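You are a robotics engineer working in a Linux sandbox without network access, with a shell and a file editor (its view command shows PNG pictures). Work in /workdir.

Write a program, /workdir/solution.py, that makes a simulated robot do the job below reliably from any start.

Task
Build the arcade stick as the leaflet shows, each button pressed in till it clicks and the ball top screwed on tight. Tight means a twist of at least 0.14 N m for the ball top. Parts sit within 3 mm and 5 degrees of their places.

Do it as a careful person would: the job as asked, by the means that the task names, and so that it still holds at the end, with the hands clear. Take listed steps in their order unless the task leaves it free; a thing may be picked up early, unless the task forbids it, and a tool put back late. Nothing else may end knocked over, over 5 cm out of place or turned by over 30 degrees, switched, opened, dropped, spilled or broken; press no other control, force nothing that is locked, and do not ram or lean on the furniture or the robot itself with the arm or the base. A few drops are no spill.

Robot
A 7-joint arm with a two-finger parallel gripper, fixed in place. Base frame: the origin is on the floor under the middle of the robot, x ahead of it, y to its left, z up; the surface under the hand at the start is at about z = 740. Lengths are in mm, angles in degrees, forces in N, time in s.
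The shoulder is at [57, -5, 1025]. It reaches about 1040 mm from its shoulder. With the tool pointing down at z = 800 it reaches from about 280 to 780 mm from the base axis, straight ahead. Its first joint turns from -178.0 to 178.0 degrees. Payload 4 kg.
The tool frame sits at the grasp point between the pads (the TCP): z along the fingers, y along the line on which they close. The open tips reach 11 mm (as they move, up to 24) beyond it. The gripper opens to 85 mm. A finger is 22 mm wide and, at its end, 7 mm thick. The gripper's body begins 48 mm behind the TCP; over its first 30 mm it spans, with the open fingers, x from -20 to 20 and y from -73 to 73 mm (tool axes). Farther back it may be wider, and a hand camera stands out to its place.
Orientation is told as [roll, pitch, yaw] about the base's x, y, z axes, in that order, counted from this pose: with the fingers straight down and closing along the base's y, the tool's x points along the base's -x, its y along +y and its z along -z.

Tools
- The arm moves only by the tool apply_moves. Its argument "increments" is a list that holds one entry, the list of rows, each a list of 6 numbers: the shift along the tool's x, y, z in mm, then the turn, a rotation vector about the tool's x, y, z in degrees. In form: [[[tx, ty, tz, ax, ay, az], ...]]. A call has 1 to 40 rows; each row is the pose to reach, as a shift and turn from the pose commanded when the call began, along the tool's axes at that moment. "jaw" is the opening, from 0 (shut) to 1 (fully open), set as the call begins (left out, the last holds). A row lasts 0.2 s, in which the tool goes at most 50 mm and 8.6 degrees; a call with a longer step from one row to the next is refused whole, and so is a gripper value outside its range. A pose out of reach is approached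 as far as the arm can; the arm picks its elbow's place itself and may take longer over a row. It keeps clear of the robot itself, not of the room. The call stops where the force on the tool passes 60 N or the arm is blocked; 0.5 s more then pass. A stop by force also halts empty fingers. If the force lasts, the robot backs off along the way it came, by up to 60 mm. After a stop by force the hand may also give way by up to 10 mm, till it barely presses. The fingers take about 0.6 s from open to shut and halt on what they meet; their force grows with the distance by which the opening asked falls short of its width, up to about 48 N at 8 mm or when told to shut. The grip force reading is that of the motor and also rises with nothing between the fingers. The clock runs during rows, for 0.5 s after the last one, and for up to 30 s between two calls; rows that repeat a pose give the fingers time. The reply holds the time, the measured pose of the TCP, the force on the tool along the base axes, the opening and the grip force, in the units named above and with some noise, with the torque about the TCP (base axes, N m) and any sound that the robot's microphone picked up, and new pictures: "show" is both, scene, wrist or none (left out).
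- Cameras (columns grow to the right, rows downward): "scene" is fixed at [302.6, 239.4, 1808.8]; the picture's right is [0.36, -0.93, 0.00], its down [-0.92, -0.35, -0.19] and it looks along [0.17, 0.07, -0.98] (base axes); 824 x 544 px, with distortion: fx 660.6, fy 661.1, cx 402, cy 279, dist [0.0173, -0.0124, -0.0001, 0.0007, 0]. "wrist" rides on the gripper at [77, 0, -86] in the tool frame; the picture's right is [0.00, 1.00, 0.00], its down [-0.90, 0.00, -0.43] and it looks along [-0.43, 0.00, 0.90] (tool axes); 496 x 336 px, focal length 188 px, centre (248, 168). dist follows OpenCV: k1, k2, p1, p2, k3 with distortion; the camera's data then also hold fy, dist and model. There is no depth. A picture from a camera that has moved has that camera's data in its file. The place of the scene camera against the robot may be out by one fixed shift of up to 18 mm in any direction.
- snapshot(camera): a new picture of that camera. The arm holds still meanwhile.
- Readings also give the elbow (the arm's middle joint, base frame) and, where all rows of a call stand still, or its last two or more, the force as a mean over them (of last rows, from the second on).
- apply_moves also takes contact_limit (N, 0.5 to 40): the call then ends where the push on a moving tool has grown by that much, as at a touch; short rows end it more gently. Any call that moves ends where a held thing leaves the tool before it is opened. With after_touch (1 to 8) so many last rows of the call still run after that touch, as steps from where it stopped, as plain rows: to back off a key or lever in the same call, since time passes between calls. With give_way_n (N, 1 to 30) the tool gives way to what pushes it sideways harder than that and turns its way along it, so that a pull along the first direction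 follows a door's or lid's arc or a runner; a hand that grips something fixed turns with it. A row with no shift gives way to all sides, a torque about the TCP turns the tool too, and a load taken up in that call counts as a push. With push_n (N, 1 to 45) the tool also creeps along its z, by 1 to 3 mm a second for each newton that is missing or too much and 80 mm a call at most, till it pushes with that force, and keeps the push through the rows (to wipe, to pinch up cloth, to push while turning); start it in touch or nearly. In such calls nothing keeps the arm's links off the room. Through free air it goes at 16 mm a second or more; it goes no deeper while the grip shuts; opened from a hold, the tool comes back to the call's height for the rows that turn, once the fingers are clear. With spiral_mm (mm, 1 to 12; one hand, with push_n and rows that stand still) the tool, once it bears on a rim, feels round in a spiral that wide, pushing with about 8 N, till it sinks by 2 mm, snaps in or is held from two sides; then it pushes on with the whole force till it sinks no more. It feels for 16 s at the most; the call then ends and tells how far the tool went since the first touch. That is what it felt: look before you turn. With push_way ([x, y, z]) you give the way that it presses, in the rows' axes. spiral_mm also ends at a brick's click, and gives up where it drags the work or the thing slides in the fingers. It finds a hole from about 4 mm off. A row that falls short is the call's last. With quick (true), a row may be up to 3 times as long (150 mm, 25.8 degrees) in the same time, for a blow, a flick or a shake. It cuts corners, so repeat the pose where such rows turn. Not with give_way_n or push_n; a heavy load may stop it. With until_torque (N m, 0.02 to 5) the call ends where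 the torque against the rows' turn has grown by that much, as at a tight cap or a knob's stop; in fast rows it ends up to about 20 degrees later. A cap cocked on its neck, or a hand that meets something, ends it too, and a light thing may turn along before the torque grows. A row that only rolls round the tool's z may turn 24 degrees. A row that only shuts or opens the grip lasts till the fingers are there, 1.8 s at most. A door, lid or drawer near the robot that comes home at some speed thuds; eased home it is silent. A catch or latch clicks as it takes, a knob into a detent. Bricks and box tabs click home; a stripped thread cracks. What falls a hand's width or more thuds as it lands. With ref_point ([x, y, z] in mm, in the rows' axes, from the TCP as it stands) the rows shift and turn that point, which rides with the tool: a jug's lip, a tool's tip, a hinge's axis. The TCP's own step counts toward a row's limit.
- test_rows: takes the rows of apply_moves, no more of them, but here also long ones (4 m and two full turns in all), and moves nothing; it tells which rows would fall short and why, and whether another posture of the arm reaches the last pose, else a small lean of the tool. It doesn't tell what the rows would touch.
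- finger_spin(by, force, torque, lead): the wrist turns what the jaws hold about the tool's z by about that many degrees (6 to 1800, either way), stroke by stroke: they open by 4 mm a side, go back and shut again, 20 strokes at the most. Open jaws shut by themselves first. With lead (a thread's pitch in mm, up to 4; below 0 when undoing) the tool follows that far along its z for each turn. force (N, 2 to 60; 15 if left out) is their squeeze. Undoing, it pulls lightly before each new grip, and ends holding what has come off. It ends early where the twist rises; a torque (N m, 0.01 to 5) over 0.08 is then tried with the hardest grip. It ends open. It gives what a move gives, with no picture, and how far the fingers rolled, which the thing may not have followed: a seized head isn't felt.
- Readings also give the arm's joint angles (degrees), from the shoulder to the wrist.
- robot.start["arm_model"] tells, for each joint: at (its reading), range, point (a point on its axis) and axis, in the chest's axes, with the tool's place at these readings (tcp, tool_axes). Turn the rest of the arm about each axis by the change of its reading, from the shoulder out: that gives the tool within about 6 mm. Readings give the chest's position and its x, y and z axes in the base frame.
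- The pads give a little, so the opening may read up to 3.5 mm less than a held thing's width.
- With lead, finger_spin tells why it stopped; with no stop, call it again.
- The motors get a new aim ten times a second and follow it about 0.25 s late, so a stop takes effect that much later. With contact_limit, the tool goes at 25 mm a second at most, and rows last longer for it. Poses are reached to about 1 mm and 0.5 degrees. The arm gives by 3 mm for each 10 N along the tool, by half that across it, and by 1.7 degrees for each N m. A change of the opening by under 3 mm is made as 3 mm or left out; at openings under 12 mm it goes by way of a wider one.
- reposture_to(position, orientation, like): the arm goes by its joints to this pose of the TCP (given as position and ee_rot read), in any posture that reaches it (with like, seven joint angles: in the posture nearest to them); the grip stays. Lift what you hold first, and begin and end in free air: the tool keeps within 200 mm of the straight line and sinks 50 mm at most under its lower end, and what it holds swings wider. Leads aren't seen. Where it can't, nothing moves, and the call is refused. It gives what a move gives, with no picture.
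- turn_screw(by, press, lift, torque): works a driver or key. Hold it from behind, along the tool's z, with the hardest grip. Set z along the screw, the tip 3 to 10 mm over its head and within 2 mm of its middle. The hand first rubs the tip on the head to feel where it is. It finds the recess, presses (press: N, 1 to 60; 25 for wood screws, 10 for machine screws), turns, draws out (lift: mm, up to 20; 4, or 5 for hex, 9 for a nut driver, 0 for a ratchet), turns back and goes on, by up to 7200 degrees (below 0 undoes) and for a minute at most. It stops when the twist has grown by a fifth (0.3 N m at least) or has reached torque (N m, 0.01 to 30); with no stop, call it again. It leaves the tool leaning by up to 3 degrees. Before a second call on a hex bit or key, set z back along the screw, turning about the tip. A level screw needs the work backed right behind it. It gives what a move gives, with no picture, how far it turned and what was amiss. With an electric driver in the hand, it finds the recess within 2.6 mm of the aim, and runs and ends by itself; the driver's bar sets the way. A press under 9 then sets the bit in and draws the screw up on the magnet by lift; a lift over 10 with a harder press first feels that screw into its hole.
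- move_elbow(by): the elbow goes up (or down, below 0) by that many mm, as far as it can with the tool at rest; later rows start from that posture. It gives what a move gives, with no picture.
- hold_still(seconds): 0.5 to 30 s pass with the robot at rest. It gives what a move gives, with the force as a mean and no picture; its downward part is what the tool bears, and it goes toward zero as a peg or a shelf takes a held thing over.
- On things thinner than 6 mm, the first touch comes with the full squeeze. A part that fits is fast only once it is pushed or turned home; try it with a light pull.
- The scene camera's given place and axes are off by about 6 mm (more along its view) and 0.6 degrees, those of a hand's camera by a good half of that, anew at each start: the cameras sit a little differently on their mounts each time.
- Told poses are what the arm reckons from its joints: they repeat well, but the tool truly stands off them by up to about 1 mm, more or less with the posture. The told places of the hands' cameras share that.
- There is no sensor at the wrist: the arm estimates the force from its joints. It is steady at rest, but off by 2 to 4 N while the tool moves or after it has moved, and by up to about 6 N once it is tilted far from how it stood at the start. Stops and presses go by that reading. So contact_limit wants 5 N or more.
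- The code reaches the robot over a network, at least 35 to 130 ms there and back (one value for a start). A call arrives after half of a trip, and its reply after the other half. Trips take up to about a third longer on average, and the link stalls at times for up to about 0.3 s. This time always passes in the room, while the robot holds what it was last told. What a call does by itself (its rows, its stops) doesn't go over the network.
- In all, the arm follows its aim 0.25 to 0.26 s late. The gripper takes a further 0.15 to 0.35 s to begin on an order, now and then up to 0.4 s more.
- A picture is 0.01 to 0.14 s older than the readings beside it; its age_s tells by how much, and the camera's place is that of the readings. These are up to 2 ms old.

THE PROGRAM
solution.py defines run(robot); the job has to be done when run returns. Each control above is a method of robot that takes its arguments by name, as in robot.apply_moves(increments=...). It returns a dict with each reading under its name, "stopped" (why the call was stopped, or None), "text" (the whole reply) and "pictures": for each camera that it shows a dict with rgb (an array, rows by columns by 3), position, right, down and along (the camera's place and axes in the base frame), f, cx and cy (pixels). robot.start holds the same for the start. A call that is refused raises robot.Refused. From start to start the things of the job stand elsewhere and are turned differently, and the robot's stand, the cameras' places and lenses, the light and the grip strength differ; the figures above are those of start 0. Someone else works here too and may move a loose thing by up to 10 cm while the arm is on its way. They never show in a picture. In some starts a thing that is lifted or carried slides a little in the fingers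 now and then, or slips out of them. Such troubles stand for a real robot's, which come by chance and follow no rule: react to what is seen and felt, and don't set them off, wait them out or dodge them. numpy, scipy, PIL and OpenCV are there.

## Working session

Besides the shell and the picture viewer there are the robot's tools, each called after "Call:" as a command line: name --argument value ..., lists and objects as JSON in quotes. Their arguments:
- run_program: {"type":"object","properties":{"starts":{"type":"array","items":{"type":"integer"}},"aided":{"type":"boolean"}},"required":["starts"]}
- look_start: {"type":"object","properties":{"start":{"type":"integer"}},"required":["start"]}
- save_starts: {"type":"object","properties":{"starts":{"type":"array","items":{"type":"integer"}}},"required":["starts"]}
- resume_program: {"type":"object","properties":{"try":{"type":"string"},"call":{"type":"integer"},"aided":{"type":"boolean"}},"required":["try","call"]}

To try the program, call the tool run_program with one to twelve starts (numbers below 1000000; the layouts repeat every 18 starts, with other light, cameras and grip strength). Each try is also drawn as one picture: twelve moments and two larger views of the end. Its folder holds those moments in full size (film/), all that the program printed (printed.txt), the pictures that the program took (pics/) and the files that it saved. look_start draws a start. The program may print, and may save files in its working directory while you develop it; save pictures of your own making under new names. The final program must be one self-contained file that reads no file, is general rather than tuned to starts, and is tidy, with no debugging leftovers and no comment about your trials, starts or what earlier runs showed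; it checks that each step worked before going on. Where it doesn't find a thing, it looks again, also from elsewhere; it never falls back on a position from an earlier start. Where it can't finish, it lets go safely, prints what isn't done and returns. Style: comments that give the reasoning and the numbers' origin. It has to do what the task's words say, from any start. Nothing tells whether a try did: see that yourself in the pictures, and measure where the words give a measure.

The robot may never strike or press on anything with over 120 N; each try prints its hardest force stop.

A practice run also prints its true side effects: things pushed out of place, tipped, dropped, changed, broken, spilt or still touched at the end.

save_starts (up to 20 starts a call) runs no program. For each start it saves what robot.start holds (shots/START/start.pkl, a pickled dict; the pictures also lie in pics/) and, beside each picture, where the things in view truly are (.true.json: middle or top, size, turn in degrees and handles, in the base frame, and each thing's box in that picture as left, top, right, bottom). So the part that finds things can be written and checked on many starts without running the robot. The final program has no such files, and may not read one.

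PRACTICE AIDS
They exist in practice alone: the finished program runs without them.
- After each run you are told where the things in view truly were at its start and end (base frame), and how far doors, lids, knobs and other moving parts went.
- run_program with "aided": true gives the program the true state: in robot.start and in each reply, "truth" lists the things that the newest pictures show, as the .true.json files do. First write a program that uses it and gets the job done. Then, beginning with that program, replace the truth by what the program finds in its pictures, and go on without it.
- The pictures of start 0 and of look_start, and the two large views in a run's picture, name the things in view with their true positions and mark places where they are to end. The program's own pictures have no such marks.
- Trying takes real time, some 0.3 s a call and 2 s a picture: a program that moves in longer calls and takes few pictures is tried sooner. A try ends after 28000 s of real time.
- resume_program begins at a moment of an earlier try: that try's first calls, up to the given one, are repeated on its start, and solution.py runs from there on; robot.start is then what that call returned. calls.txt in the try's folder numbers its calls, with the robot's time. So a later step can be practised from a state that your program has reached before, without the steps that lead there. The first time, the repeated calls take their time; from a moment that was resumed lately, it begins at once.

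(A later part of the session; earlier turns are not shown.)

```bash
cd /workdir && cat src/a_head.py src/b_see.py
```

```text
"""Builds the arcade stick as its leaflet shows.

The case is found by its pattern of holes, and a few views of those holes calibrate the hand
camera. The leaflet gives the colour of each big button. Every part is then looked at from close
by, stood up or brought nearer if need be, gripped, lined up with its place by another picture,
put in and made fast. A step that fails is begun again from a fresh look.

Lengths are in mm, angles in degrees and forces in N. A pose is (position, rotation matrix) in the
base frame. Sizes of things were measured from pictures, grip widths and touches.
"""
from contextlib import suppress
from dataclasses import dataclass, field
from itertools import product

import cv2
import numpy as np
from scipy import ndimage
from scipy.optimize import least_squares, minimize
from scipy.spatial import ConvexHull
from scipy.spatial.transform import Rotation

UP = np.array([0.0, 0.0, 1.0])
TABLE_GUESS = 740.0     # from the robot's description; the calibration refines it

# The case, in its own frame: origin in the middle of the panel, the stripe on the -y side.
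CASE_HALF = np.array([150.0, 100.0])
CASE_HEIGHT = 52.0
# In the leaflet's order: the three small holes, the back row, the front row.
HOLES = np.array([(25, 72, 0), (63, 72, 0), (101, 72, 0),
                  (-12, 4, 0), (25, 18, 0), (63, 18, 0), (101, 12, 0),
                  (-12, -38, 0), (25, -24, 0), (63, -24, 0), (101, -30, 0)], float)
HOLE_RADII = np.array([11.7] * 3 + [14.6] * 8)
SHAFT = np.array([-92.0, -12.0, 0.0])
STUD_TOP = 36.0         # the threaded end of the shaft, over the panel
SLEEVE_TOP = 26.0       # the top of the sleeve on the shaft
FLANGE = 1.6            # the middle of the flange of a button that has clicked in
SEATED_TOP = 7.0        # the top of that button
BALL_SEAT = 44.0        # the middle of the ball over the panel once it is screwed home
PEG_SEAT = 21.0         # the washer on the peg of its wooden block, over the table

# The leaflet is an A3 sheet on a stand. Sheet coordinates: u to the right from the middle of its
# lower edge, v up the sheet.
SHEET_HALF, SHEET_LENGTH, SHEET_LEAN = 210.0, 297.0, 28.0
PLAN_MIDDLE, PLAN_SCALE = np.array([100.0, 44.5]), 0.343    # its picture "from above"
DARK_PRINTS = ([(49, 10), (152, 10), (152, 79), (49, 79)],
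               [(-141, 88), (-43, 69), (-63, 13), (-159, 33)])

# Colours as (log red/green, log blue/green), less the same for the table top. That takes out
# both the brightness and the camera's colour cast.
TINTS = {'red': (1.05, 0.10), 'yellow': (0.10, -1.04), 'green': (-0.86, -0.44),
         'blue': (-0.68, 0.66)}
BEIGE = np.array([0.035, -0.095])       # the table top itself, against grey


@dataclass
class Shape:
    """A part as a stack of rings (radius, height), heights counted from where it is gripped."""
    rings: np.ndarray
    bite: float         # how far the fingertips reach past that place
    area: tuple         # the least and most that it shows from any side, in mm2, with slack
    tilts: tuple        # the tilts of its axis at which it rests

    @property
    def width(self):
        return 2 * self.rings[:, 0].max()

    @property
    def length(self):
        return np.ptp(self.rings[:, 1])

    def points(self, axis, count):
        rims = self.rings[:, :1, None] * circle(count) + self.rings[:, 1:, None] * UP
        return rims.reshape(-1, 3) @ swing(UP, axis).T

    def rest(self, axis):
        """The height of the gripping place when the part rests with its axis this way."""
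        slant = np.hypot(axis[0], axis[1])
        return (self.rings[:, 0] * slant - self.rings[:, 1] * axis[2]).max()


def button_shape(barrel, flange, plunger, area, tilts):
    rings = [(barrel, -19.1), (flange, -FLANGE), (flange, FLANGE), (plunger, SEATED_TOP - FLANGE)]
    return Shape(np.array(rings), 6, area, tilts)


LATITUDES = np.radians(np.linspace(-70.5, 90, 15))      # the ball has a flat round its thread
SHAPES = {colour: button_shape(14.1, 16.5, 12.0, (450, 1400), (0, 84, 180)) for colour in TINTS}
SHAPES.update(
    # The small button can also rest on the rims of its flange and plunger.
    white=button_shape(11.1, 13.5, 9.3, (330, 1000), (0, 84, 138, 180)),
    sleeve=Shape(np.array([(6.35, -20.0), (6.35, 6.0)]), 4, (80, 520), (0, 90)),
    washer=Shape(np.array([(18.2, -1.0), (18.2, 1.0)]), 4, (300, 1400), (0,)),
    ball=Shape(17.5 * np.c_[np.cos(LATITUDES), np.sin(LATITUDES)], 8, (450, 1400), (0, 54, 104)))
BUTTONS = [*TINTS, 'white']
BLACK = ['sleeve', 'washer']
LOOKS = {kind: 'red' if kind == 'ball' else kind for kind in SHAPES}


class Unfinished(Exception):
    """The job can't go on."""


class Mishap(Exception):
    """This attempt went wrong; the step can be begun again."""


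# ---------------------------------------------------------------------------- geometry

def turn(vector):
    return Rotation.from_rotvec(vector, degrees=True).as_matrix()


def turn_vector(matrix):
    return Rotation.from_matrix(matrix).as_rotvec(degrees=True)


def spin(angle):
    c, s = np.cos(np.radians(angle)), np.sin(np.radians(angle))
    return np.array([[c, -s, 0], [s, c, 0], [0, 0, 1.0]])


def norm(vector):
    return np.linalg.norm(vector, axis=-1)


def unit(vector):
    return vector / np.maximum(norm(vector), 1e-9)[..., None]


def angle_between(a, b):
    return np.degrees(np.arctan2(norm(np.cross(a, b)), np.dot(a, b)))


def heading(vector):
    return np.degrees(np.arctan2(vector[1], vector[0]))


def swing(a, b):
    """The shortest turn that takes direction a to direction b."""
    hinge = np.cross(a, b)
    if norm(hinge) < 1e-7:      # in line: any hinge across them will do
        hinge = np.cross(a, (0.6, 0.8, 0))
    return turn(unit(hinge) * angle_between(a, b))


def apart(a, b):
    """Distance as seen from above."""
    return norm((a - b)[..., :2])


def circle(count):
    angles = np.linspace(0, 2 * np.pi, count, endpoint=False)
    return np.c_[np.cos(angles), np.sin(angles), np.zeros(count)]


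def place(frame, points):
    """Points of a level frame (x, y, z, yaw) in the base frame."""
    return np.asarray(points, float) @ spin(frame[3]).T + frame[:3]


def local(frame, points):
    return (np.asarray(points, float) - frame[:3]) @ spin(frame[3])


def on_sheet(leaflet, uv):
    """Sheet coordinates in the base frame. The leaflet's own x points away from its reader."""
    u, v = np.moveaxis(np.asarray(uv, float), -1, 0)
    lean = np.radians(SHEET_LEAN)
    return place(leaflet, np.stack([v * np.sin(lean), -u, v * np.cos(lean)], -1))


# ---------------------------------------------------------------------------- seeing

FINGER_ROW = 185        # the fingers show in the hand picture from this row down


class View:
    """A picture with its camera. The mount is the camera's error: a shift and a turn."""

    def __init__(self, pictures, camera, mount=np.zeros(6)):
        picture = pictures[camera]
        self.rgb = picture['rgb'].astype(np.float32)
        self.size = np.array(self.rgb.shape[1::-1])
        self.finger_row = FINGER_ROW if camera == 'wrist' else self.size[1]
        self.burnt = (self.rgb.min(-1) - 246) / 200     # above 0 where overexposed to plain white
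        left, _, right = np.linalg.svd(np.array([picture[k] for k in ('right', 'down', 'along')]).T)
        self.told = np.array(picture['position'], float), left @ right
        self.focal = np.array([picture['f'], picture.get('fy', picture['f'])])
        self.centre = np.array([picture['cx'], picture['cy']]) - 0.5
        self.barrel = picture.get('dist', [0.0])[0]
        self.remount(mount)
        self.anchored = False       # whether its place has been set right by the edges of the holes
        log = np.log(cv2.GaussianBlur(self.rgb, (0, 0), 0.7) + 4)
        self.tone = np.dstack([log[..., 0] - log[..., 1], log[..., 2] - log[..., 1], log[..., 1]])

    def remount(self, mount):
        origin, axes = self.told
        self.origin, self.axes = origin + axes @ mount[:3], axes @ turn(mount[3:6])

    def pixel(self, points):
        q = (points - self.origin) @ self.axes
        n = q[..., :2] / np.maximum(q[..., 2:], 1e-3)
        return n * (1 + self.barrel * np.minimum(norm(n), 1)[..., None] ** 2) * self.focal + self.centre

    def ray(self, pixels):
        n = (np.asarray(pixels, float) - self.centre) / self.focal
        n = n / (1 + self.barrel * norm(n)[..., None] ** 2)
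        return unit(np.concatenate([n, np.ones_like(n[..., :1])], -1) @ self.axes.T)

    def on_plane(self, pixels, z):
        ray = self.ray(pixels)
        return self.origin + ray * (z - self.origin[2]) / np.minimum(ray[..., 2:], -1e-3)

    def shows(self, pixels):
        return ((pixels > 2) & (pixels < self.size - 3)).all(-1)

    def sample(self, image, points):
        """The image at a 2-D array of base-frame points; NaN outside the picture."""
        return cv2.remap(image, self.pixel(points).astype(np.float32), None, cv2.INTER_LINEAR,
                         borderValue=(np.nan,) * 3)

    def balance(self, tint):
        """Counts colour and brightness from those of the table top."""
        self.tone[..., :2] -= tint
        table = (abs(self.tone[..., :2]) < 0.03).all(-1) & (self.rgb[..., 1] > 70)
        self.tone[..., 2] -= np.median(self.tone[table, 2]) if table.sum() > 500 else np.log(170)
        return self


def table_tint(views, case, likely, within):
    """The commonest colour on the table round the case, as this camera shows it, near a likely one."""
    spots = np.stack([radius * circle(200) for radius in range(190, 420, 8)])
    spots = place(case, spots - CASE_HEIGHT * UP)
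    tone = np.concatenate([view.sample(view.tone, spots).reshape(-1, 3) for view in views])
    tone = tone[(tone[:, 2] > np.log(75)) & (tone[:, 2] < np.log(238))]     # lit, but not burnt out
    steps = np.arange(-within, within + 0.001, 0.005)
    counts = np.histogram2d(*(tone[:, :2] - likely).T, [steps, steps])[0]
    counts = ndimage.gaussian_filter(counts, 2, mode='constant')
    if counts.max() < 1:
        return likely
    return likely + steps[list(np.unravel_index(counts.argmax(), counts.shape))] + 0.0025


def finger_tint(view):
    """The colour of the open fingers' links, which are grey and too dark to be overexposed."""
    return np.median(view.tone[270:325, np.r_[70:140, 356:426], :2], (0, 1))


def likeness(view, look):
    """An image that is above 0 where the picture shows this kind of surface.

    Each bound lies about half-way to the colour next to it, so that 0 falls on the outline.
    """
    a, b, light = np.moveaxis(view.tone, -1, 0)
    if look == 'blue':          # overexposed, it turns cyan
        b = np.where(view.rgb[..., 2] > 248, np.maximum(b, -a), b)
    if look == 'yellow':        # overexposed, it turns pale
        b = b * np.interp(view.rgb[..., 1], (215, 245), (1, 2))
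    if look in TINTS:
        tint = np.array(TINTS[look]) / norm(TINTS[look]) ** 2
        along, across = a * tint[0] + b * tint[1], abs(a * tint[1] - b * tint[0])
        bounds = [along - 0.38, 0.5 * along - across, light + 2.3]
    elif look == 'white':       # (-0.04, 0.11): bluer than the table, less so than the panel
        # Its top is often too bright to keep that hue, but then it outshines what lies round it.
        lit = np.minimum(cv2.morphologyEx(light, cv2.MORPH_TOPHAT, np.ones((51, 51), np.uint8)), light)
        slack = np.clip(0.3 * (lit - 0.03), 0, 0.045)
        hue = np.min([b - 0.055, 0.165 - b, a + 0.085, 0.03 - a], 0) + slack
        return np.maximum(np.minimum(hue, light + 0.5), view.burnt)
    elif look == 'washer':      # black, but with a sheen that can be as light as the table
        black = np.minimum(-0.9 - light, 0.35 - np.hypot(a, b)) / 4
        return np.maximum(np.min([b - 0.04, 0.03 - a, a + 0.2, 0.35 - light], 0), black)
    elif look == 'sleeve':      # black and narrow: judged against what lies round it
        round_it = cv2.morphologyEx(light, cv2.MORPH_CLOSE, np.ones((25, 25), np.uint8))
        bounds = [round_it - light - 0.6, 0.3 - np.hypot(a, b), 4 * (b - a + 0.16)]
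    elif look == 'wood':        # (0.09, -0.10)
        bounds = [a - b - 0.1, 0.4 - a + b, a - 0.03, light + 0.7]
    elif look == 'panel':       # (-0.10, 0.19)
        bounds = [b - a - 0.2, 0.5 - b + a, light + 0.8]
    else:                       # the table, shadows included
        bounds = [0.045 - abs(a), 0.055 - abs(b), light + 0.8, -view.burnt]
    return np.min(bounds, 0)


def patches(mask, least):
    """The pixels (column, row) of each connected patch of at least so many."""
    _, labels, stats, _ = cv2.connectedComponentsWithStats(mask.astype(np.uint8), connectivity=4)
    for label, (x, y, w, h, area) in enumerate(stats):
        if label and area >= least:
            yield np.argwhere(labels[y:y + h, x:x + w] == label)[:, ::-1] + (x, y)


def ring_round(view, pixels):
    """The (rows, columns) of 24 pixels just outside a patch."""
    middle, ways = pixels.mean(0), circle(24)[:, :2]
    rim = cv2.convexHull(pixels.astype(np.int32))[:, 0] - middle
    ring = middle + ways * ((rim @ ways.T).max(0) + 3)[:, None]
    return tuple(np.clip(ring.round().astype(int), 0, view.size - 1).T[::-1])


def at_finger(view, pixels, opening):
    """Whether a patch may be, or touch, a finger. At the tips a mm is 1.39 pixels."""
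    if opening is None:
        return False
    aside = abs(pixels[:, 0] - view.centre[0]) > 1.39 * (opening / 2 - 2)
    return (aside & (pixels[:, 1] >= FINGER_ROW)).any()


def find_case(view, z):
    """The rough frame of the case from its holes, empty or with buttons in them, or None."""
    light = view.tone[..., 2]
    masks = [light < cv2.morphologyEx(light, cv2.MORPH_CLOSE, np.ones((45, 45), np.uint8)) - 0.75]
    masks[0] &= norm(view.tone[..., :2]) < 0.7
    masks += [likeness(view, colour) > 0.15 for colour in TINTS]
    spots = []
    for pixels in (p for mask in masks for p in patches(mask, 25) if len(p) < 2500):
        points = view.on_plane(pixels, z)[:, :2]
        least, most = 4 * np.sqrt(abs(np.linalg.eigvalsh(np.cov(points.T))))
        if least > 14 and most < 42:
            spots.append(points.mean(0) @ [1, 1j])
    # As complex numbers, two spots taken for two holes give the turn by one division.
    spots, holes = np.array(spots), HOLES[:, :2] @ [1, 1j]
    best, gaps = 6.3, None      # most of the eleven holes have to agree
    far_apart = (3, 6), (7, 10), (0, 2), (4, 6), (8, 10), (0, 8), (2, 10)
    for p, q, (i, j) in product(spots, spots, far_apart):
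        factor = (q - p) / (holes[j] - holes[i])
        if abs(abs(factor) - 1) < 0.07:
            gap = abs((p + factor * (holes - holes[i]))[:, None] - spots)
            score = np.maximum(1 - (gap.min(1) / 6) ** 2, 0).sum()
            if score > best:
                best, gaps = score, gap
    if gaps is None:
        return None
    met = gaps.min(1) < 6
    holes, spots = holes[met], spots[gaps.argmin(1)[met]]
    factor = np.exp(1j * np.angle(np.vdot(holes - holes.mean(), spots - spots.mean())))
< truncated lines 336-356 >
...ts)
    along = unit(view.pixel(points + 0.1 * np.cross(UP, normals)) - pixels)
    across = np.c_[along[:, 1], -along[:, 0]]
    across *= np.sign(((view.pixel(points + 0.1 * normals) - pixels) * across).sum(1))[:, None]
    steps = np.arange(-span, span + 0.1, 0.25)
    lines = (pixels[:, None] + steps[:, None] * across[:, None]).astype(np.float32)
    # Blue is the channel in which the orange stripe is as dark as the holes.
    profiles = cv2.remap(view.rgb[..., 2], lines, None, cv2.INTER_CUBIC, borderMode=cv2.BORDER_REPLICATE)
    slopes = 4 * ndimage.gaussian_filter1d(profiles, 2, axis=1, order=1, mode='nearest')
    peak = slopes[:, 1:-1].argmax(1) + 1
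    before, top, after = (slopes[np.arange(len(peak)), peak + k] for k in (-1, 0, 1))
    between = 0.5 * (before - after) / np.minimum(before - 2 * top + after, -1e-6)
    edges = pixels + (steps[peak] + between / 4)[:, None] * across
    return edges, across, (top > 8) & (abs(between) < 0.6)


def over_fingers(view, pixels, holding):
    """Which pixels of a picture neither the fingers, wide open if empty, nor a held part can cover."""
    between = abs(pixels[:, 0] - view.centre[0]) < (32 if holding else 48)
    return view.shows(pixels) & (pixels[:, 1] < view.finger_row + between * (-20 if holding else 80))


def calibrate(views, cases, empty):
    """A camera's mount, the case's frame and the misfit in pixels, from views of the empty holes."""
    points, normals = (marks[:24 * len(empty)] for marks in panel_marks(empty))
    guess = np.r_[np.zeros(6), cases[0], 0.0]       # the last number: how much blur widens a hole

    def misses(x):
        # The given error of the mount keeps what the views can't tell from drifting.
        found = [x[:3] / 6, x[3:6] / 0.6, [(x[8] - cases[0][2]) / 5]]
        for view, (pixels, across, good) in zip(views, edges):
            view.remount(x[:6])
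            model = view.pixel(place(x[6:10], points + x[10] * normals))
            found.append(((model - pixels) * across).sum(1)[good])
        return np.concatenate(found)

    frames = cases
    for span in (4, 3, 2, 2):
        edges = []
        for view, frame in zip(views, frames):
            view.remount(guess[:6])
            rims = place(frame, points)
            pixels, across, good = find_edges(view, rims, normals @ spin(frame[3]).T, span)
            edges.append((pixels, across, good & over_fingers(view, view.pixel(rims), False)))
        guess = least_squares(misses, guess, loss='soft_l1', f_scale=0.3).x
        frames = [guess[6:10]] * len(views)
    return guess[:6], guess[6:10], np.median(abs(misses(guess)))


def anchor(view, case, empty):
    """Moves a scene view so that it has the case at this frame, if it shows the case."""
    seen = find_case(view, case[2])
    if seen is None or apart(seen[:3], case[:3]) > 40:
        return
    if len(empty) > 6:      # the holes' edges also tell the turn and the distance
        _, seen, misfit = calibrate([view], [seen], empty)
        view.anchored = misfit < 0.3
    view.origin, view.axes = place(case, local(seen, view.origin)), spin(case[3] - seen[3]) @ view.axes


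def track_case(view, case, empty, spot, holding):
    """The frame of the case, refined by the marks near a spot on it; None if they don't fit."""
    points, normals = panel_marks(empty)
    weights = 60 / (60 + apart(points, spot))
    guess = np.zeros(4)     # a shift, a turn about the spot, and how much blur widens the dark

    def frame(x):
        yaw = case[3] + x[2]
        return np.r_[place(case, spot) + (x[0], x[1], 0) - spin(yaw) @ spot, yaw]

    def marks(x):
        return place(frame(x), points + x[3] * normals)

    def misses(x):
        return ((view.pixel(marks(x)) - pixels) * across).sum(1)

    for span in (5, 3, 2):
        seen = over_fingers(view, view.pixel(marks(guess)), holding)
        pixels, across, good = find_edges(view, marks(guess), normals @ spin(frame(guess)[3]).T, span)
        good &= seen
        guess = least_squares(lambda x: np.r_[(misses(x) * weights)[good], x / (10, 10, 2, 1)], guess,
                              loss='cauchy', f_scale=0.1 * span).x
    fitting = good & (abs(misses(guess)) < 0.8)
    near = seen & (apart(points, spot) < 40)
    # The marks at the spot itself have to fit, not only the like ones beside it.
    if fitting[near].sum() < max(10, 0.55 * near.sum()) or fitting.sum() < 0.5 * seen.sum():
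        return None
    return frame(guess)


def sheet_template():
    """Sheet coordinates over the leaflet's lowest row of pictures, and 1 where that is dark."""
    grid = np.dstack(np.meshgrid(np.arange(-200, 201, 4.0), np.arange(2, 95, 4.0)))
    depth = [[max(cv2.pointPolygonTest(np.float32(shape), tuple(p), True) for shape in DARK_PRINTS)
              for p in row] for row in grid]
    return grid, np.clip(0.5 + np.float32(depth) / 4, 0, 1)


def find_leaflet(view, case, guess=None):
    """The leaflet's frame and how well it fits (up to 1), by its two dark pictures."""
    grid, dark = sheet_template()
    shade = cv2.GaussianBlur(-view.rgb.min(-1), (0, 0), 0.7)
    if guess is None:
        # It stands on the table behind the case, facing the robot more or less.
        best = -1
        strip = np.dstack(np.meshgrid(np.arange(-600, 601, 4.0), grid[:, 0, 1]))
        for yaw, behind in product(azimuth(case) + np.arange(-48, 49, 4), range(90, 500, 8)):
            frame = np.r_[place(np.r_[case[:3], yaw], (behind, 0, -CASE_HEIGHT)), yaw]
            seen = np.nan_to_num(view.sample(shade, on_sheet(frame, strip)), nan=-128)
            scores = cv2.matchTemplate(seen, dark, cv2.TM_CCOEFF_NORMED)[0]
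            if scores.max() > best:
                best, guess = scores.max(), np.r_[on_sheet(frame, (4 * scores.argmax() - 400, 0)), yaw]

    def misfit(x):
        seen = view.sample(shade, on_sheet(guess + (x[0], x[1], 0, x[2] / 3), grid))
        shown = np.isfinite(seen)
        return -np.corrcoef(seen[shown], dark[shown])[0, 1] if dark[shown].sum() > 300 else 1.0

    fit = minimize(misfit, np.zeros(3), method='Nelder-Mead',
                   options={'initial_simplex': np.r_[np.zeros((1, 3)), 8 * np.eye(3)], 'xatol': 0.1})
    return guess + (fit.x[0], fit.x[1], 0, fit.x[2] / 3), -fit.fun


def read_colours(view, leaflet):
    """The colours of the eight big buttons in the picture "from above"; None if unclear."""
    dots = on_sheet(leaflet, PLAN_MIDDLE + PLAN_SCALE * HOLES[3:, None, :2] + 2 * circle(8)[:, :2])
    scores = [np.median(view.sample(likeness(view, colour), dots), 1) for colour in TINTS]
    colours = [list(TINTS)[i] for i in np.argmax(scores, 0)]
    clear = np.max(scores, 0).min() > -0.1 and all(colours.count(colour) == 2 for colour in TINTS)
    return colours if clear else None


@dataclass(eq=False)
class Part:
    """A loose part. Its place is that of the spot where it is gripped."""
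    look: str
    at: np.ndarray
    floor: float                    # the height of what it rests on
    outlines: list                  # (camera place, rays along its outline) for each view
    kind: str = None                # known once its shape has been fitted
    axis: np.ndarray = field(default_factory=UP.copy)
    propped: bool = False           # whether it may lean on something or sit in a hole
    on_peg: bool = False
    in_the_open: bool = True        # whether it was seen with its ground all round it

    @property
    def shape(self):
        return SHAPES[self.kind or self.look]

    @property
    def on_head(self):
        return self.kind in BUTTONS and self.axis[2] < -0.5

    def askew(self, axes):
        """Whether a hand turned this way closes other than across its axis."""
        return self.kind != 'ball' and abs(self.axis @ axes[:, 1]) > 0.25

    def handle(self, axes):
        """Where along its axis a hand turned this way takes it, and its least width there."""
        if self.askew(axes):    # it swings in the fingers, to lie across them or end to end
            return self.shape.rings[0, 1] + self.shape.length / 2, min(self.shape.length, self.shape.width)
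        if self.on_head:        # by the end of the barrel
            return -14.0, 2 * self.shape.rings[0, 0]
        return 0.0, self.shape.width

    def span(self, axes):
        """How much room it takes between the fingers of a hand turned this way."""
        return max(np.ptp(self.shape.points(self.axis, 12) @ axes[:, 1]), self.shape.width)

    @property
    def flat(self):
        return self.at[2] - self.floor < 4 and not self.on_peg

    @property
    def seen_from(self):
        return norm(self.outlines[-1][0] - self.at)

    @property
    def from_afar(self):
        return self.seen_from > 500


def trace(view, image, pixels):
    """Rays along the outline of a patch, to a quarter of a pixel."""
    low, high = np.maximum(pixels.min(0) - 3, 0), pixels.max(0) + 4
    piece = image[low[1]:high[1], low[0]:high[0]].astype(np.float32)
    own = np.zeros(piece.shape, bool)
    own[tuple((pixels - low).T[::-1])] = True
    piece = np.where(own, abs(piece), -abs(piece))
    fine = np.argwhere(cv2.resize(piece, None, fx=4, fy=4) > 0)[:, ::-1]
    return view.ray(low + (cv2.convexHull(fine.astype(np.int32))[:, 0] - 1.5) / 4)


def outline_misses(part, shape, at, axis, widening):
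    """How far the shape's outline passes the seen ones: a row of 32 directions for each view."""
    points = shape.points(axis, 36) + at
    if axis[2] > 0.5:       # what has sunk into a hole doesn't show
        points += np.maximum(part.floor - points[:, 2:], 0) * axis / axis[2]
    found = []
    for origin, rays in part.outlines:
        frame = swing(UP, unit(rays.mean(0)))
        reach = [(q[:, :2] / q[:, 2:] @ circle(32)[:, :2].T).max(0)
                 for q in ((points - origin) @ frame, rays @ frame)]
        found.append((reach[0] - reach[1]) * norm(at - origin) + widening)
    return np.array(found)


def fit_outlines(part, shape, pose, start):
    """Fits pose(x), a place and an axis, to the outlines. Returns the misfit in mm and those."""
    def misses(x):      # the last number is the blur's widening, which has to stay small
        return np.r_[outline_misses(part, shape, *pose(x), x[-1]).ravel(), 3 * x[-1]]

    fit = least_squares(misses, [*start, 0], loss='soft_l1', f_scale=0.4, max_nfev=25)
    return np.sqrt(2 * fit.cost / len(fit.fun)), *pose(fit.x)


def fit_part(part):
    """Sets the part's kind, place and axis to those that explain its outlines best.

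    Returns the misfit in mm and by how much the next best explanation is worse.
    """
    fits = []
    for kind in (k for k in SHAPES if LOOKS[k] == part.look):
        shape = SHAPES[kind]
        for tilt in shape.tilts[:1] if kind == 'ball' else shape.tilts:
            def resting(x):
                axis = spin(x[2]) @ turn((0, tilt, 0)) @ UP
                return np.array([x[0], x[1], part.floor + shape.rest(axis)]), axis

            ways = range(0, 360, 90) if tilt % 180 else [0]
            misfit, at, axis = min((fit_outlines(part, shape, resting, [*part.at[:2], way])
                                    for way in ways), key=lambda f: f[0])
            # Parts mostly stand; lying ones have one more freedom, which flatters them.
            fits.append((misfit + 0.1 * (0 < tilt < 180), kind, at, axis))
    if part.propped and len(part.outlines) > 1 and min(fit[0] for fit in fits) > 0.5:
        for index, (_, kind, at, axis) in enumerate(fits):
            free = fit_outlines(part, SHAPES[kind], lambda x: (x[:3], turn(4 * x[3:6]) @ axis),
                                [*at, 0, 0, 0])
            fits[index] = min(fits[index], (free[0] + 0.15, kind, *free[1:]), key=lambda f: f[0])
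    fits.sort(key=lambda f: f[0])
    misfit, part.kind, part.at, part.axis = fits[0]
    rivals = [fit[0] for fit in fits if fit[1] != part.kind or angle_between(fit[3], part.axis) > 25]
    return misfit, min(rivals, default=np.inf) - misfit


def place_by_cap(view, part):
    """Where a standing button is, by the sides and far edge of its flange: its barrel may not show."""
    cap = view.on_plane(view.pixel(view.origin + 100 * part.outlines[-1][1]), part.at[2] + 1)
    away = unit((part.at - view.origin) * (1, 1, 0))
    side = np.cross(UP, away)
    radius = np.ptp(cap @ side) / 2
    return ((cap @ side).max() - radius) * side + ((cap @ away).max() - radius) * away + part.at[2] * UP


def spoilt_view(part):
    """The number of a view whose outline glare or something behind has spoilt, or None."""
    errors = outline_misses(part, part.shape, part.at, part.axis, 0).std(1)
    return errors.argmax() if errors.max() > max(0.7, 1.8 * errors.min()) else None


def find_thread(view, ball):
    """The direction from the ball's middle to its threaded hole and how clearly it shows."""
    red = cv2.GaussianBlur(view.rgb[..., 0], (0, 0), 0.8)
    size = norm(view.pixel(ball + 6 * view.axes[:, 0]) - view.pixel(ball))     # the hole is 6 mm wide
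    disc = cv2.getStructuringElement(cv2.MORPH_ELLIPSE, (2 * int(size) + 1,) * 2)
    darkness = 1 - red / cv2.morphologyEx(red, cv2.MORPH_CLOSE, disc)
    facing = unit(view.origin - ball)
    slants = np.radians(np.arange(0, 72, 2))[:, None, None]
    ways = (np.sin(slants) * circle(120) + np.cos(slants) * UP) @ swing(UP, facing).T
    seen = np.nan_to_num(view.sample(darkness, ball + 16.5 * ways))
    weights = np.maximum(seen - 0.6 * seen.max(), 0) * np.sin(slants[..., 0] + 0.02)
    way = unit((ways * weights[..., None]).sum((0, 1)))
    return way, seen.max()


def shows_button(view, case, hole, kind):
    """Whether a picture shows this colour right over the hole and not round it."""
    flange = SHAPES[kind].width / 2
    rings = [HOLES[hole] + 3 * UP + radius * circle(24) for radius in (0.7 * flange, flange + 3.5)]
    (inside, outside), (_, burnt) = (view.sample(image, place(case, rings)) > 0
                                     for image in (likeness(view, kind), view.burnt))
    return inside.mean() > 0.8 and (outside & ~burnt).mean() < 0.4


def shaft_shade(view, case):
    """How light the shaft is against the panel round it, in a slanting view."""
    foot = place(case, SHAFT)
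    side = unit(np.cross(foot - view.origin, UP))
    across = np.arange(-3.5, 3.6, 0.5)[:, None] * side      # clear of what may stand behind it
    shaft = view.sample(view.rgb[..., 2], foot + np.array([across + z * UP for z in range(14, 24)]))
    rings = [SHAFT + radius * circle(48) for radius in (24, 44)]
    return np.median(shaft) / np.nanmedian(view.sample(view.rgb[..., 2], place(case, rings)))


def washer_share(view, case):
    """How much of the place of the washer's rim looks unlike the panel beside it, even in glare."""
    rings = [SHAFT + 2 * UP + radius * circle(48) for radius in (15, 22)]
    rim, panel = view.sample(view.tone, place(case, rings))
    a, b, light = (rim - panel).T
    return ((abs(light) > 0.12) | (a - b > 0.04)).mean()
```

```bash
cd /workdir && cat src/c_world.py src/d_arm.py
```

```text
# ---------------------------------------------------------------------------- the table

def box_distance(points, half):
    """Distance to a box that has its top at the origin and goes down without end."""
    beyond = np.concatenate([abs(points[..., :2]) - half, points[..., 2:]], -1)
    return norm(np.maximum(beyond, 0)) + np.minimum(beyond.max(-1), 0)


class World:
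    """What has been seen on the table so far."""
    CELLS = np.dstack([*np.mgrid[-900:1100:10, -1000:1000:10], np.zeros((200, 200))])

    def __init__(self, case):
        self.case = case
        self.table = case[2] - CASE_HEIGHT
        self.leaflet = None
        self.block = None       # the wooden block on whose middle peg the washer lies
        self.parts = []
        self.filled = {}        # hole -> kind of the button in it
        self.wanted = set(LOOKS.values())
        self.dropped = set(TINTS)       # the looks that are also sought on the panel
        self.votes = np.zeros(self.CELLS.shape[:2])     # above 0 where mostly seen as table top
        self.top = np.float32(case[:2] + 200 * circle(8)[:, :2])        # the outline of the top
        self.fence = None       # the sides (normal, offset) of the top and the robot's own place

    @property
    def empty(self):
        return [hole for hole in range(len(HOLES)) if hole not in self.filled]

    def holes_with(self, kind):
        return [HOLES[hole] for hole in self.filled if self.filled[hole] == kind]

    def inside(self, point):
        """How far a point lies inside the table top, as far as that has been seen."""
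        return cv2.pointPolygonTest(self.top, tuple(point[:2].tolist()), True)

    def floor(self, point):
        """The height of the panel or the table under a point."""
        return self.case[2] if (abs(local(self.case, point)[:2]) < CASE_HALF).all() else self.table

    def expect(self, kind, at, dropped=False):
        """Lists a part that has left the fingers here; any sighting of it will replace that."""
        if dropped:
            self.dropped.add(LOOKS[kind])
        self.parts.append(Part(LOOKS[kind], at, self.floor(at), [(at + 2000 * UP, None)], kind))

    def forget(self, spot, within):
        self.parts = [part for part in self.parts if apart(part.at, spot) > within]

    def no_table_at(self, spot):
        self.votes[apart(self.CELLS, spot) < 60] = -np.inf

    def take(self, part):
        """Strikes off a gripped part, with any sightings on the panel that were never confirmed."""
        self.forget(part.at, 18)
        self.parts = [other for other in self.parts if other.floor < self.case[2] - 10
                      or other.kind is not None and not other.from_afar]

    def leaflet_distance(self, points):
        if self.leaflet is None:
            return np.full(points.shape[:-1], np.inf)
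        x, y, z = np.moveaxis(local(self.leaflet, points), -1, 0)
        c, s = np.cos(np.radians(SHEET_LEAN)), np.sin(np.radians(SHEET_LEAN))
        # The stand is about 200 deep; 5 mm are kept for its ledge and the error of the fit.
        return np.max([z * s - x * c, abs(y) - SHEET_HALF, z - SHEET_LENGTH * c, x - 200], 0) - 5

    def clearance(self, points, ignoring=()):
        """The least distance from the points to anything that stands on the table, or to it."""
        gaps = [points[:, 2] - self.table, self.leaflet_distance(points),
                box_distance(local(self.case, points), CASE_HALF)]
        if self.fence is not None:      # the furniture round the table is up to 200 mm higher
            beyond = (points[:, :2] @ self.fence[:, :2].T + self.fence[:, 2]).max(1)
            gaps.append(np.maximum(35 - beyond, points[:, 2] - self.table - 200))
        posts = [(*place(self.case, SHAFT + STUD_TOP * UP), 7)]
        posts += [(*place(self.case, HOLES[hole] + (height + FLANGE) * UP), radius)
                  for hole, kind in self.filled.items() for radius, height in SHAPES[kind].rings[2:]]
        posts += [(*part.at[:2], part.at[2] + part.shape.rest(-part.axis),
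                   part.shape.width / 2 + 2 + 8 * norm(part.axis[:2]))
                  for part in self.parts if part not in ignoring]
        if self.block is not None:
            gaps.append(box_distance(local(self.block, points), (90, 30)))
            posts += [(*place(self.block, (x, 0, 13)), 5) for x in (-60, 60)]
        posts = np.array(posts)
        low = points[points[:, 2] < posts[:, 2].max() + 40, None]
        if len(low):
            beside, above = apart(low, posts[:, :3]) - posts[:, 3], low[..., 2] - posts[:, 2]
            past_rim = (beside > 0) & (above > 0)
            gaps.append(np.where(past_rim, np.hypot(beside, above), np.maximum(beside, above)))
        return min(gap.min() for gap in gaps)

    def loose(self, view, look):
        """The likeness of a look, less the fixed things with which a loose part might merge."""
        image = likeness(view, look)
        button = (SHAPES[look].points(UP, 24) + 2 * UP).clip((-99, -99, 0)) * 1.08
        fixed = [place(self.case, hole + button) for hole in self.holes_with(look)]
        if look in BLACK:
            foot = SHAFT + 7.5 * circle(24)
            fixed.append(place(self.case, np.r_[foot, foot + STUD_TOP * UP]))
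        if look == 'washer' and look in self.dropped:       # its sheen is nearly as blue as the panel
            seen = view.on_plane(np.indices(view.size).T, self.case[2])
            on_panel = (abs(local(self.case, seen)[..., :2]) < CASE_HALF + 2).all(-1)
            image[on_panel] = np.minimum(image, -likeness(view, 'panel'))[on_panel]
        if look == 'white' and self.leaflet is not None:
            for u in np.arange(-SHEET_HALF, SHEET_HALF, 30):        # its foot, piece by piece
                fixed.append(on_sheet(self.leaflet, list(product((u, u + 30), (-3, 50)))))
        for points in fixed:
            if ((points - view.origin) @ view.axes[:, 2]).min() > 20:
                outline = cv2.convexHull(view.pixel(points).round().astype(np.int32))
                cv2.fillConvexPoly(image, outline, -0.05)
        return image

    def dazzled(self, view, part):
        """Whether the ground round a white part is so overexposed that its outline is lost."""
        if part.look != 'white':
            return False
        ground = part.at + np.array([radius * circle(24) for radius in (24, 30)])
        burnt, white = (view.sample(image, ground) for image in (view.burnt, self.loose(view, 'white')))
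        return (burnt > -0.03).mean() > 0.15 or (white > 0).mean() > 0.5

    def footing(self, view, look, middle, share):
        """What a patch would rest on: the height of that, and how much of it shows round the patch.

        None if it can't be a loose part. The shares are those of each ground round the patch.
        """
        on_panel = local(self.case, view.on_plane(middle, self.case[2] + SHAPES[look].length / 4))
        if (abs(on_panel[:2]) < CASE_HALF).all():
            fixed = [*HOLES, SHAFT] if look in BLACK else self.holes_with(look)
            if look not in self.dropped or any(apart(spot, on_panel) < 13 for spot in fixed):
                return None
            return self.case[2], share['panel'] + share['table'] + (look in TINTS)
        peg = view.on_plane(middle, self.table + PEG_SEAT)
        if look == 'washer' and (share['wood'] > 0.3
                                 or self.block is not None and apart(peg, self.block[:3]) < 25):
            return peg[2], 1
        return self.table, share['table'] + min(share['wood'], 0.25) + 0.3 * (look in TINTS)

    def sightings(self, view, opening):
        """The loose parts in a picture. The opening is None for the scene camera."""
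        grounds = {look: likeness(view, look) > 0 for look in ('table', 'wood', 'panel')}
        grounds['table'] |= view.burnt > -0.05
        for look in sorted(self.wanted):
            image, shape = self.loose(view, look), SHAPES[look]
            mask = ndimage.binary_opening(image > 0, np.ones((3, 3)))
            for pixels in patches(mask, 15):
                whole = view.shows(pixels).all() and not at_finger(view, pixels, opening)
                if len(pixels) > 8000 or not whole:
                    continue
                middle, ring = pixels.mean(0), ring_round(view, pixels)
                share = {ground: where[ring].mean() for ground, where in grounds.items()}
                floor, ground = self.footing(view, look, middle, share) or (self.table, 0)
                on_peg = self.table + 10 < floor < self.case[2] - 10
                core = (middle + 0.3 * (pixels - middle)).round().astype(int)
                hollow = on_peg or mask[core[:, 1], core[:, 0]].mean() < 0.5
                # The middle of a standing part's outline is about half its height up.
                at = view.on_plane(middle, floor + shape.length / 2)
                scale = norm(at - view.origin) / view.focal[0]
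                area = len(pixels) * scale ** 2 * (view.ray(middle) @ view.axes[:, 2]) ** 3
                if look == 'sleeve':        # shadows and seams are thinner and less black
                    stout = 4 * np.sqrt(abs(np.linalg.eigvalsh(np.cov(pixels.T))[0])) * scale
                    if stout < 10 or np.percentile(view.tone[pixels[:, 1], pixels[:, 0], 2], 20) > -1.0:
                        continue
                if (ground > 0.45 and shape.area[0] < area < shape.area[1]
                        and (look in TINTS or hollow == (look == 'washer'))
                        and 230 < apart(at, SHOULDER) < 980 and apart(at, self.case[:3]) < 700
                        and self.leaflet_distance(np.linspace(view.origin, at, 60)).min() > -5):
                    at[2] = floor + shape.rest(UP)
                    yield Part(look, at, floor, [(view.origin, trace(view, image, pixels))],
                               propped=floor > self.table or share['wood'] > 0.1, on_peg=on_peg,
                               in_the_open=ground > 0.8)

    def note_furniture(self, view, bare):
        """Updates the outline of the table top and the place of the block."""
        cells = self.CELLS + self.table * UP
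        seen = view.sample(bare, cells)
        steep = apart(cells, view.origin) < 2.2 * (view.origin[2] - self.table)
        other = (seen < 0) & (view.sample(view.burnt, cells) < -0.05)
        # From the scene camera the arm may merely hide the top, so there other things count less.
        self.votes += steep * ((seen > 0) - (1.5 if view.finger_row == FINGER_ROW else 0.4) * other)
        # Light spots on the floor are small, or don't reach as far as the case.
        pieces = [self.CELLS[p[:, 1], p[:, 0]]
                  for p in patches(ndimage.binary_opening(self.votes > 0, np.ones((5, 5))), 150)]
        pieces = [piece for piece in pieces if apart(piece, self.case[:3]).min() < 260]
        if pieces:
            self.top = cv2.convexHull(np.float32(np.concatenate(pieces)[:, :2]))
            around = np.r_[self.top[:, 0], (SHOULDER + 300 * circle(12))[:, :2]]
            self.fence = ConvexHull(around).equations
        for pixels in patches(likeness(view, 'wood') > 0, 400):
            top = view.on_plane(pixels, self.table + 12)        # the block is 180 x 60 x 12
            middle, sides, yaw = cv2.minAreaRect(np.float32(top[:, :2]))
            if abs(max(sides) - 183) < 15 and abs(min(sides) - 63) < 15:
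                self.block = np.array([*middle, self.table + 12, yaw + 90 * (sides[1] > sides[0])])

    def note(self, view, opening=None):
        """Adds what a picture shows, and returns the parts that it shows."""
        bare = likeness(view, 'table')
        bare[view.finger_row:] = np.maximum(bare[view.finger_row:], 0)      # the fingers are no evidence
        self.note_furniture(view, bare)
        seen = list(self.sightings(view, opening))
        for part in seen:
            # The scene camera's places are out by up to 30 mm.
            known = [old for old in self.parts if apart(old.at, part.at)
                     < (35 if old.look == part.look and (old.from_afar or part.from_afar) else 22)]
            # Of two sightings of one part, the nearer one is kept.
            if not any(old.look == part.look and old.seen_from < part.seen_from for old in known):
                self.parts = [old for old in self.parts if old not in known] + [part]
        if opening is not None:     # a part is gone if a near view shows bare table all round its place
            self.parts = [part for part in self.parts if apart(part.at, view.origin) > 200 or not (
                view.sample(bare, part.at + np.array([5 * circle(8), 12 * circle(8)])) > 0).all()]
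        return seen

    def room(self, spots, part):
        """How much room a hand would have round the part at these spots on the table."""
        others = np.array([p.at for p in self.parts if p is not part] + [place(self.case, SHAFT)])
        gaps = [apart(spots[:, None], others).min(1) - 18, self.leaflet_distance(spots) - 35,
                box_distance(local(self.case, spots + CASE_HEIGHT * UP), CASE_HALF) - 20]
        if self.block is not None:
            gaps.append(box_distance(local(self.block, spots), (90, 30)))
        return np.minimum(np.min(gaps, 0), 90)

    def clear_spots(self, part):
        """Places for setting a part down, well inside the table and the arm's reach, best first."""
        bare = 10 * ndimage.distance_transform_edt(self.votes > 0)      # how far round it is table
        fit = (abs(apart(self.CELLS, SHOULDER) - 530) < 120) & (bare > 25)
        fit[fit] = [self.inside(cell) > 65 for cell in self.CELLS[fit]]
        cells = self.CELLS[fit] + self.table * UP
        score = np.minimum(self.room(cells, part), bare[fit] + 10) - 0.06 * apart(cells, part.at) \
            - 0.1 * abs(apart(cells, SHOULDER) - 530)
        return cells[np.argsort(-score)][:300:60]

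    def ways_out(self, part):
        """Directions in which a short shift would bring a part into the open, best first."""
        ends = np.r_[part.at[:2], self.table] + 30 * circle(12)
        score = np.minimum(self.room(ends, part), [self.inside(end) for end in ends]) \
            - 0.5 * np.maximum(apart(ends, SHOULDER) - 780, 0)      # farther out the hand must lean
        return circle(12)[np.argsort(-score)][:5]


# ---------------------------------------------------------------------------- the arm

# Link lengths from robot.start["arm_model"]; the shoulder lies on the first joint's axis.
SHOULDER = np.array([60.0, 0.0, 1025.0])
UPPER_ARM, FOREARM, HAND = 420.8, 314.3, 309.5
POINTING_DOWN = np.diag([-1.0, 1.0, -1.0])
FULL_OPENING = 85.0
HALF_FINGER = 11.0


def azimuth(point):
    return heading(point[:2] - SHOULDER[:2])


def tool_axes(point, twist=0.0, lean=0.0):
    """Fingers down, the camera outward turned by the twist, the tips leaning toward the camera."""
    return spin(azimuth(point) + 180 + twist) @ POINTING_DOWN @ turn((0, lean, 0))


def fingertip(opening):
    """How far the tips reach past the TCP: they swing on links 57.5 mm long."""
    return np.sqrt(57.5 ** 2 - (opening / 2 - 5.5) ** 2) - 32.1


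def tips_on(point, twist, lean):
    """The pose in which the shut fingers touch a point. Leaning, they do so with their lower edge."""
    axes = tool_axes(point, twist, lean)
    return point - axes @ (-np.clip(lean, -9, 9), 0, fingertip(0)), axes


def hand_points(opening):
    """Points that fill out the hand, in the tool frame."""
    half, tip = opening / 2, fingertip(opening)
    boxes = [((-11, 11), (half, half + 7), (tip - 16, tip), 8),             # a fingertip
             ((-11, 11), (half, half + 12), (tip - 36, tip - 24), 8),
             ((-20, 20), (half, half + 14), (tip - 50, tip - 40), 14),      # its links
             ((-13, 13), (half + 14, half + 32), (tip - 58, tip - 46), 14),
             ((-20, 20), (0, min(half + 45, 73)), (-78, -50), 15),          # the body
             ((-58, 40), (0, 30), (-125, -75), 20),
             ((62, 102), (0, 16), (-118, -80), 16),                         # the camera
             ((-46, 70), (0, 47), (-200, -140), 30),                        # the wrist
             ((-46, 46), (0, 46), (-330, -230), 46)]
    points = np.array([p for *sides, step in boxes for p in product(
        *(np.linspace(a, b, int(np.ceil((b - a) / step)) + 1) for a, b in sides))])
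    return np.r_[points, points * (1, -1, 1)]


def strain(pose):
    """How awkward a pose is with the elbow up: 0 at best, infinite where it can't be held."""
    at, axes = pose
    wrist = at - HAND * axes[:, 2] - SHOULDER
    reach = norm(wrist)
    if not 262 < reach < 726:       # the elbow's stop, and 9 mm short of a straight arm
        return np.inf
    corner = np.arccos((reach ** 2 + FOREARM ** 2 - UPPER_ARM ** 2) / (2 * reach * FOREARM))
    slope, outward = np.arccos(wrist[2] / reach) + corner, unit(wrist * (1, 1, 0))
    forearm, below = (np.sin(a) * outward + np.cos(a) * UP for a in (slope, slope + np.pi / 2))
    bend = angle_between(forearm, axes[:, 2])
    roll = angle_between(np.cross(axes[:, 2], forearm), axes[:, 1])
    # Joint 6 ends at 117 degrees and joint 7 at 175. The hand has to stay bent down from the
    # forearm: passing through a straight wrist makes joints 5 and 7 whirl.
    if not 22 < bend < 112 or roll > 145 or below @ axes[:, 2] < 0.2:
        return np.inf
    return (roll / 110) ** 2 + (max(reach - 705, 0) / 12) ** 2


def posture(pose):
    """A pose as six numbers between which the arm can move without winding up its wrist."""
    at, axes = pose
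    turned = spin(-azimuth(at) - 180) @ axes @ POINTING_DOWN
    lean = swing(UP, turned[:, 2])
    return np.r_[at, heading((lean.T @ turned)[:, 0]), turn_vector(lean)[:2]]


def route(start, goal, stride):
    """Poses along the straight line to the goal, each within one row of the one before."""
    first, last = posture(start), posture(goal)
    count = max(1, int(np.ceil(norm(goal[0] - start[0]) / stride)))
    while True:
        poses = [(x[:3], spin(azimuth(x) + 180) @ turn((*x[4:], 0)) @ spin(x[3]) @ POINTING_DOWN)
                 for x in np.linspace(first, last, count + 1)]
        widest = max(norm(turn_vector(a[1].T @ b[1])) for a, b in zip(poses, poses[1:]))
        if widest < 8.3:            # a row may turn by 8.6 degrees
            return poses[1:]
        count = max(count + 1, int(count * widest / 8.3))


class Arm:
    """The robot's calls, in terms of poses in the base frame."""

    def __init__(self, robot):
        self.robot = robot
        self.grip = None        # the opening at which the fingers hold a part
        self.clicked = False
        self.take(robot.start)

    @property
    def pose(self):
        return self.aim, self.axes

    @property
    def flipped(self):
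        """Whether the wrist has gone over to its other way of holding a pose."""
        return self.reply['joint angles'][5] < 0 or abs(self.reply['joint angles'][4]) > 130

    def take(self, reply, aim=None):
        self.reply = reply
        self.at = np.array(reply['position'], float)
        # Rows count from the pose last commanded, about which the readings scatter by 0.3 mm.
        self.aim = self.at if aim is None or norm(self.at - aim) > 2 else aim + (self.at - aim) / 5
        self.axes = Rotation.from_euler('xyz', reply['ee_rot'], degrees=True).as_matrix() @ POINTING_DOWN
        self.opening = reply['gripper_width']
        self.clicked |= any(word in str(reply.get('heard')) for word in ('snap', 'click'))
        if self.grip is not None and self.opening < self.grip - 7:
            self.grip = None
            raise Mishap('the part slipped out of the fingers')
        return reply

    def follow(self, poses, opening=None, show=None, in_free_air=False, **options):
        """Runs through the poses. Returns whether a touch, where one was asked for, ended it."""
        if opening is not None:
            options['jaw'] = float(min(opening / FULL_OPENING, 1))
        while poses:
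            # Leaning swings the elbow out sideways, so it is put back up every 30 degrees.
            if in_free_air and abs(self.reply['joint angles'][2]) > 25:
                self.take(self.robot.move_elbow(by=250), self.aim)
            catching_up = route(self.pose, poses[0], 45)[:-1]
            if len(catching_up) > 2:
                raise Mishap('the arm fell short of a pose')
            poses = catching_up + poses
            # Twenty rows turn by less than half a circle, so their rotation vectors stay in line.
            leans = [angle_between(axes[:, 2], self.axes[:, 2]) for _, axes in poses[:20]]
            count = next((i for i, lean in enumerate(leans) if lean > 35), 20)
            batch, poses = poses[:count], poses[count:]
            rows = [np.r_[(at - self.aim) @ self.axes, turn_vector(self.axes.T @ axes)]
                    for at, axes in batch]
            if show and not poses:
                options['show'] = show
            reply = self.robot.apply_moves(increments=[np.array(rows).tolist()], **options)
            self.take(reply, None if reply['stopped'] or 'push_n' in options else batch[-1][0])
            if reply['stopped']:
                if 'contact_limit' in options or 'push_n' in options:
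                    return True
                raise Mishap(f'the arm was stopped: {reply["stopped"]}')
        return False

    def go(self, pose, stride=35, **options):
        return self.follow(route(self.pose, pose, stride), **options)

    def rise(self, by):
        self.go((self.aim + by * UP, self.axes), 20)

    def stay(self, rows, **options):
        return self.follow([self.pose] * rows, **options)

    def feel(self, pose, limit=7):
        """Goes slowly toward a pose; returns whether it met something on the way."""
        return self.go(pose, 3, contact_limit=limit)

    def push(self, force, **options):
        self.stay(4, push_n=force, push_way=(-UP @ self.axes).tolist(), **options)

    def open(self, opening):
        self.grip = None
        self.stay(4, opening=opening)

    def reposture(self, point):
        """Brings the elbow up and the wrist to the middle of its range, as strain() assumes."""
        angle = float(azimuth(point))
        self.take(self.robot.reposture_to(position=point.tolist(), orientation=[0, 0, angle - 180],
                                          like=[angle, 30, 0, 80, 0, 70, 0]))
```

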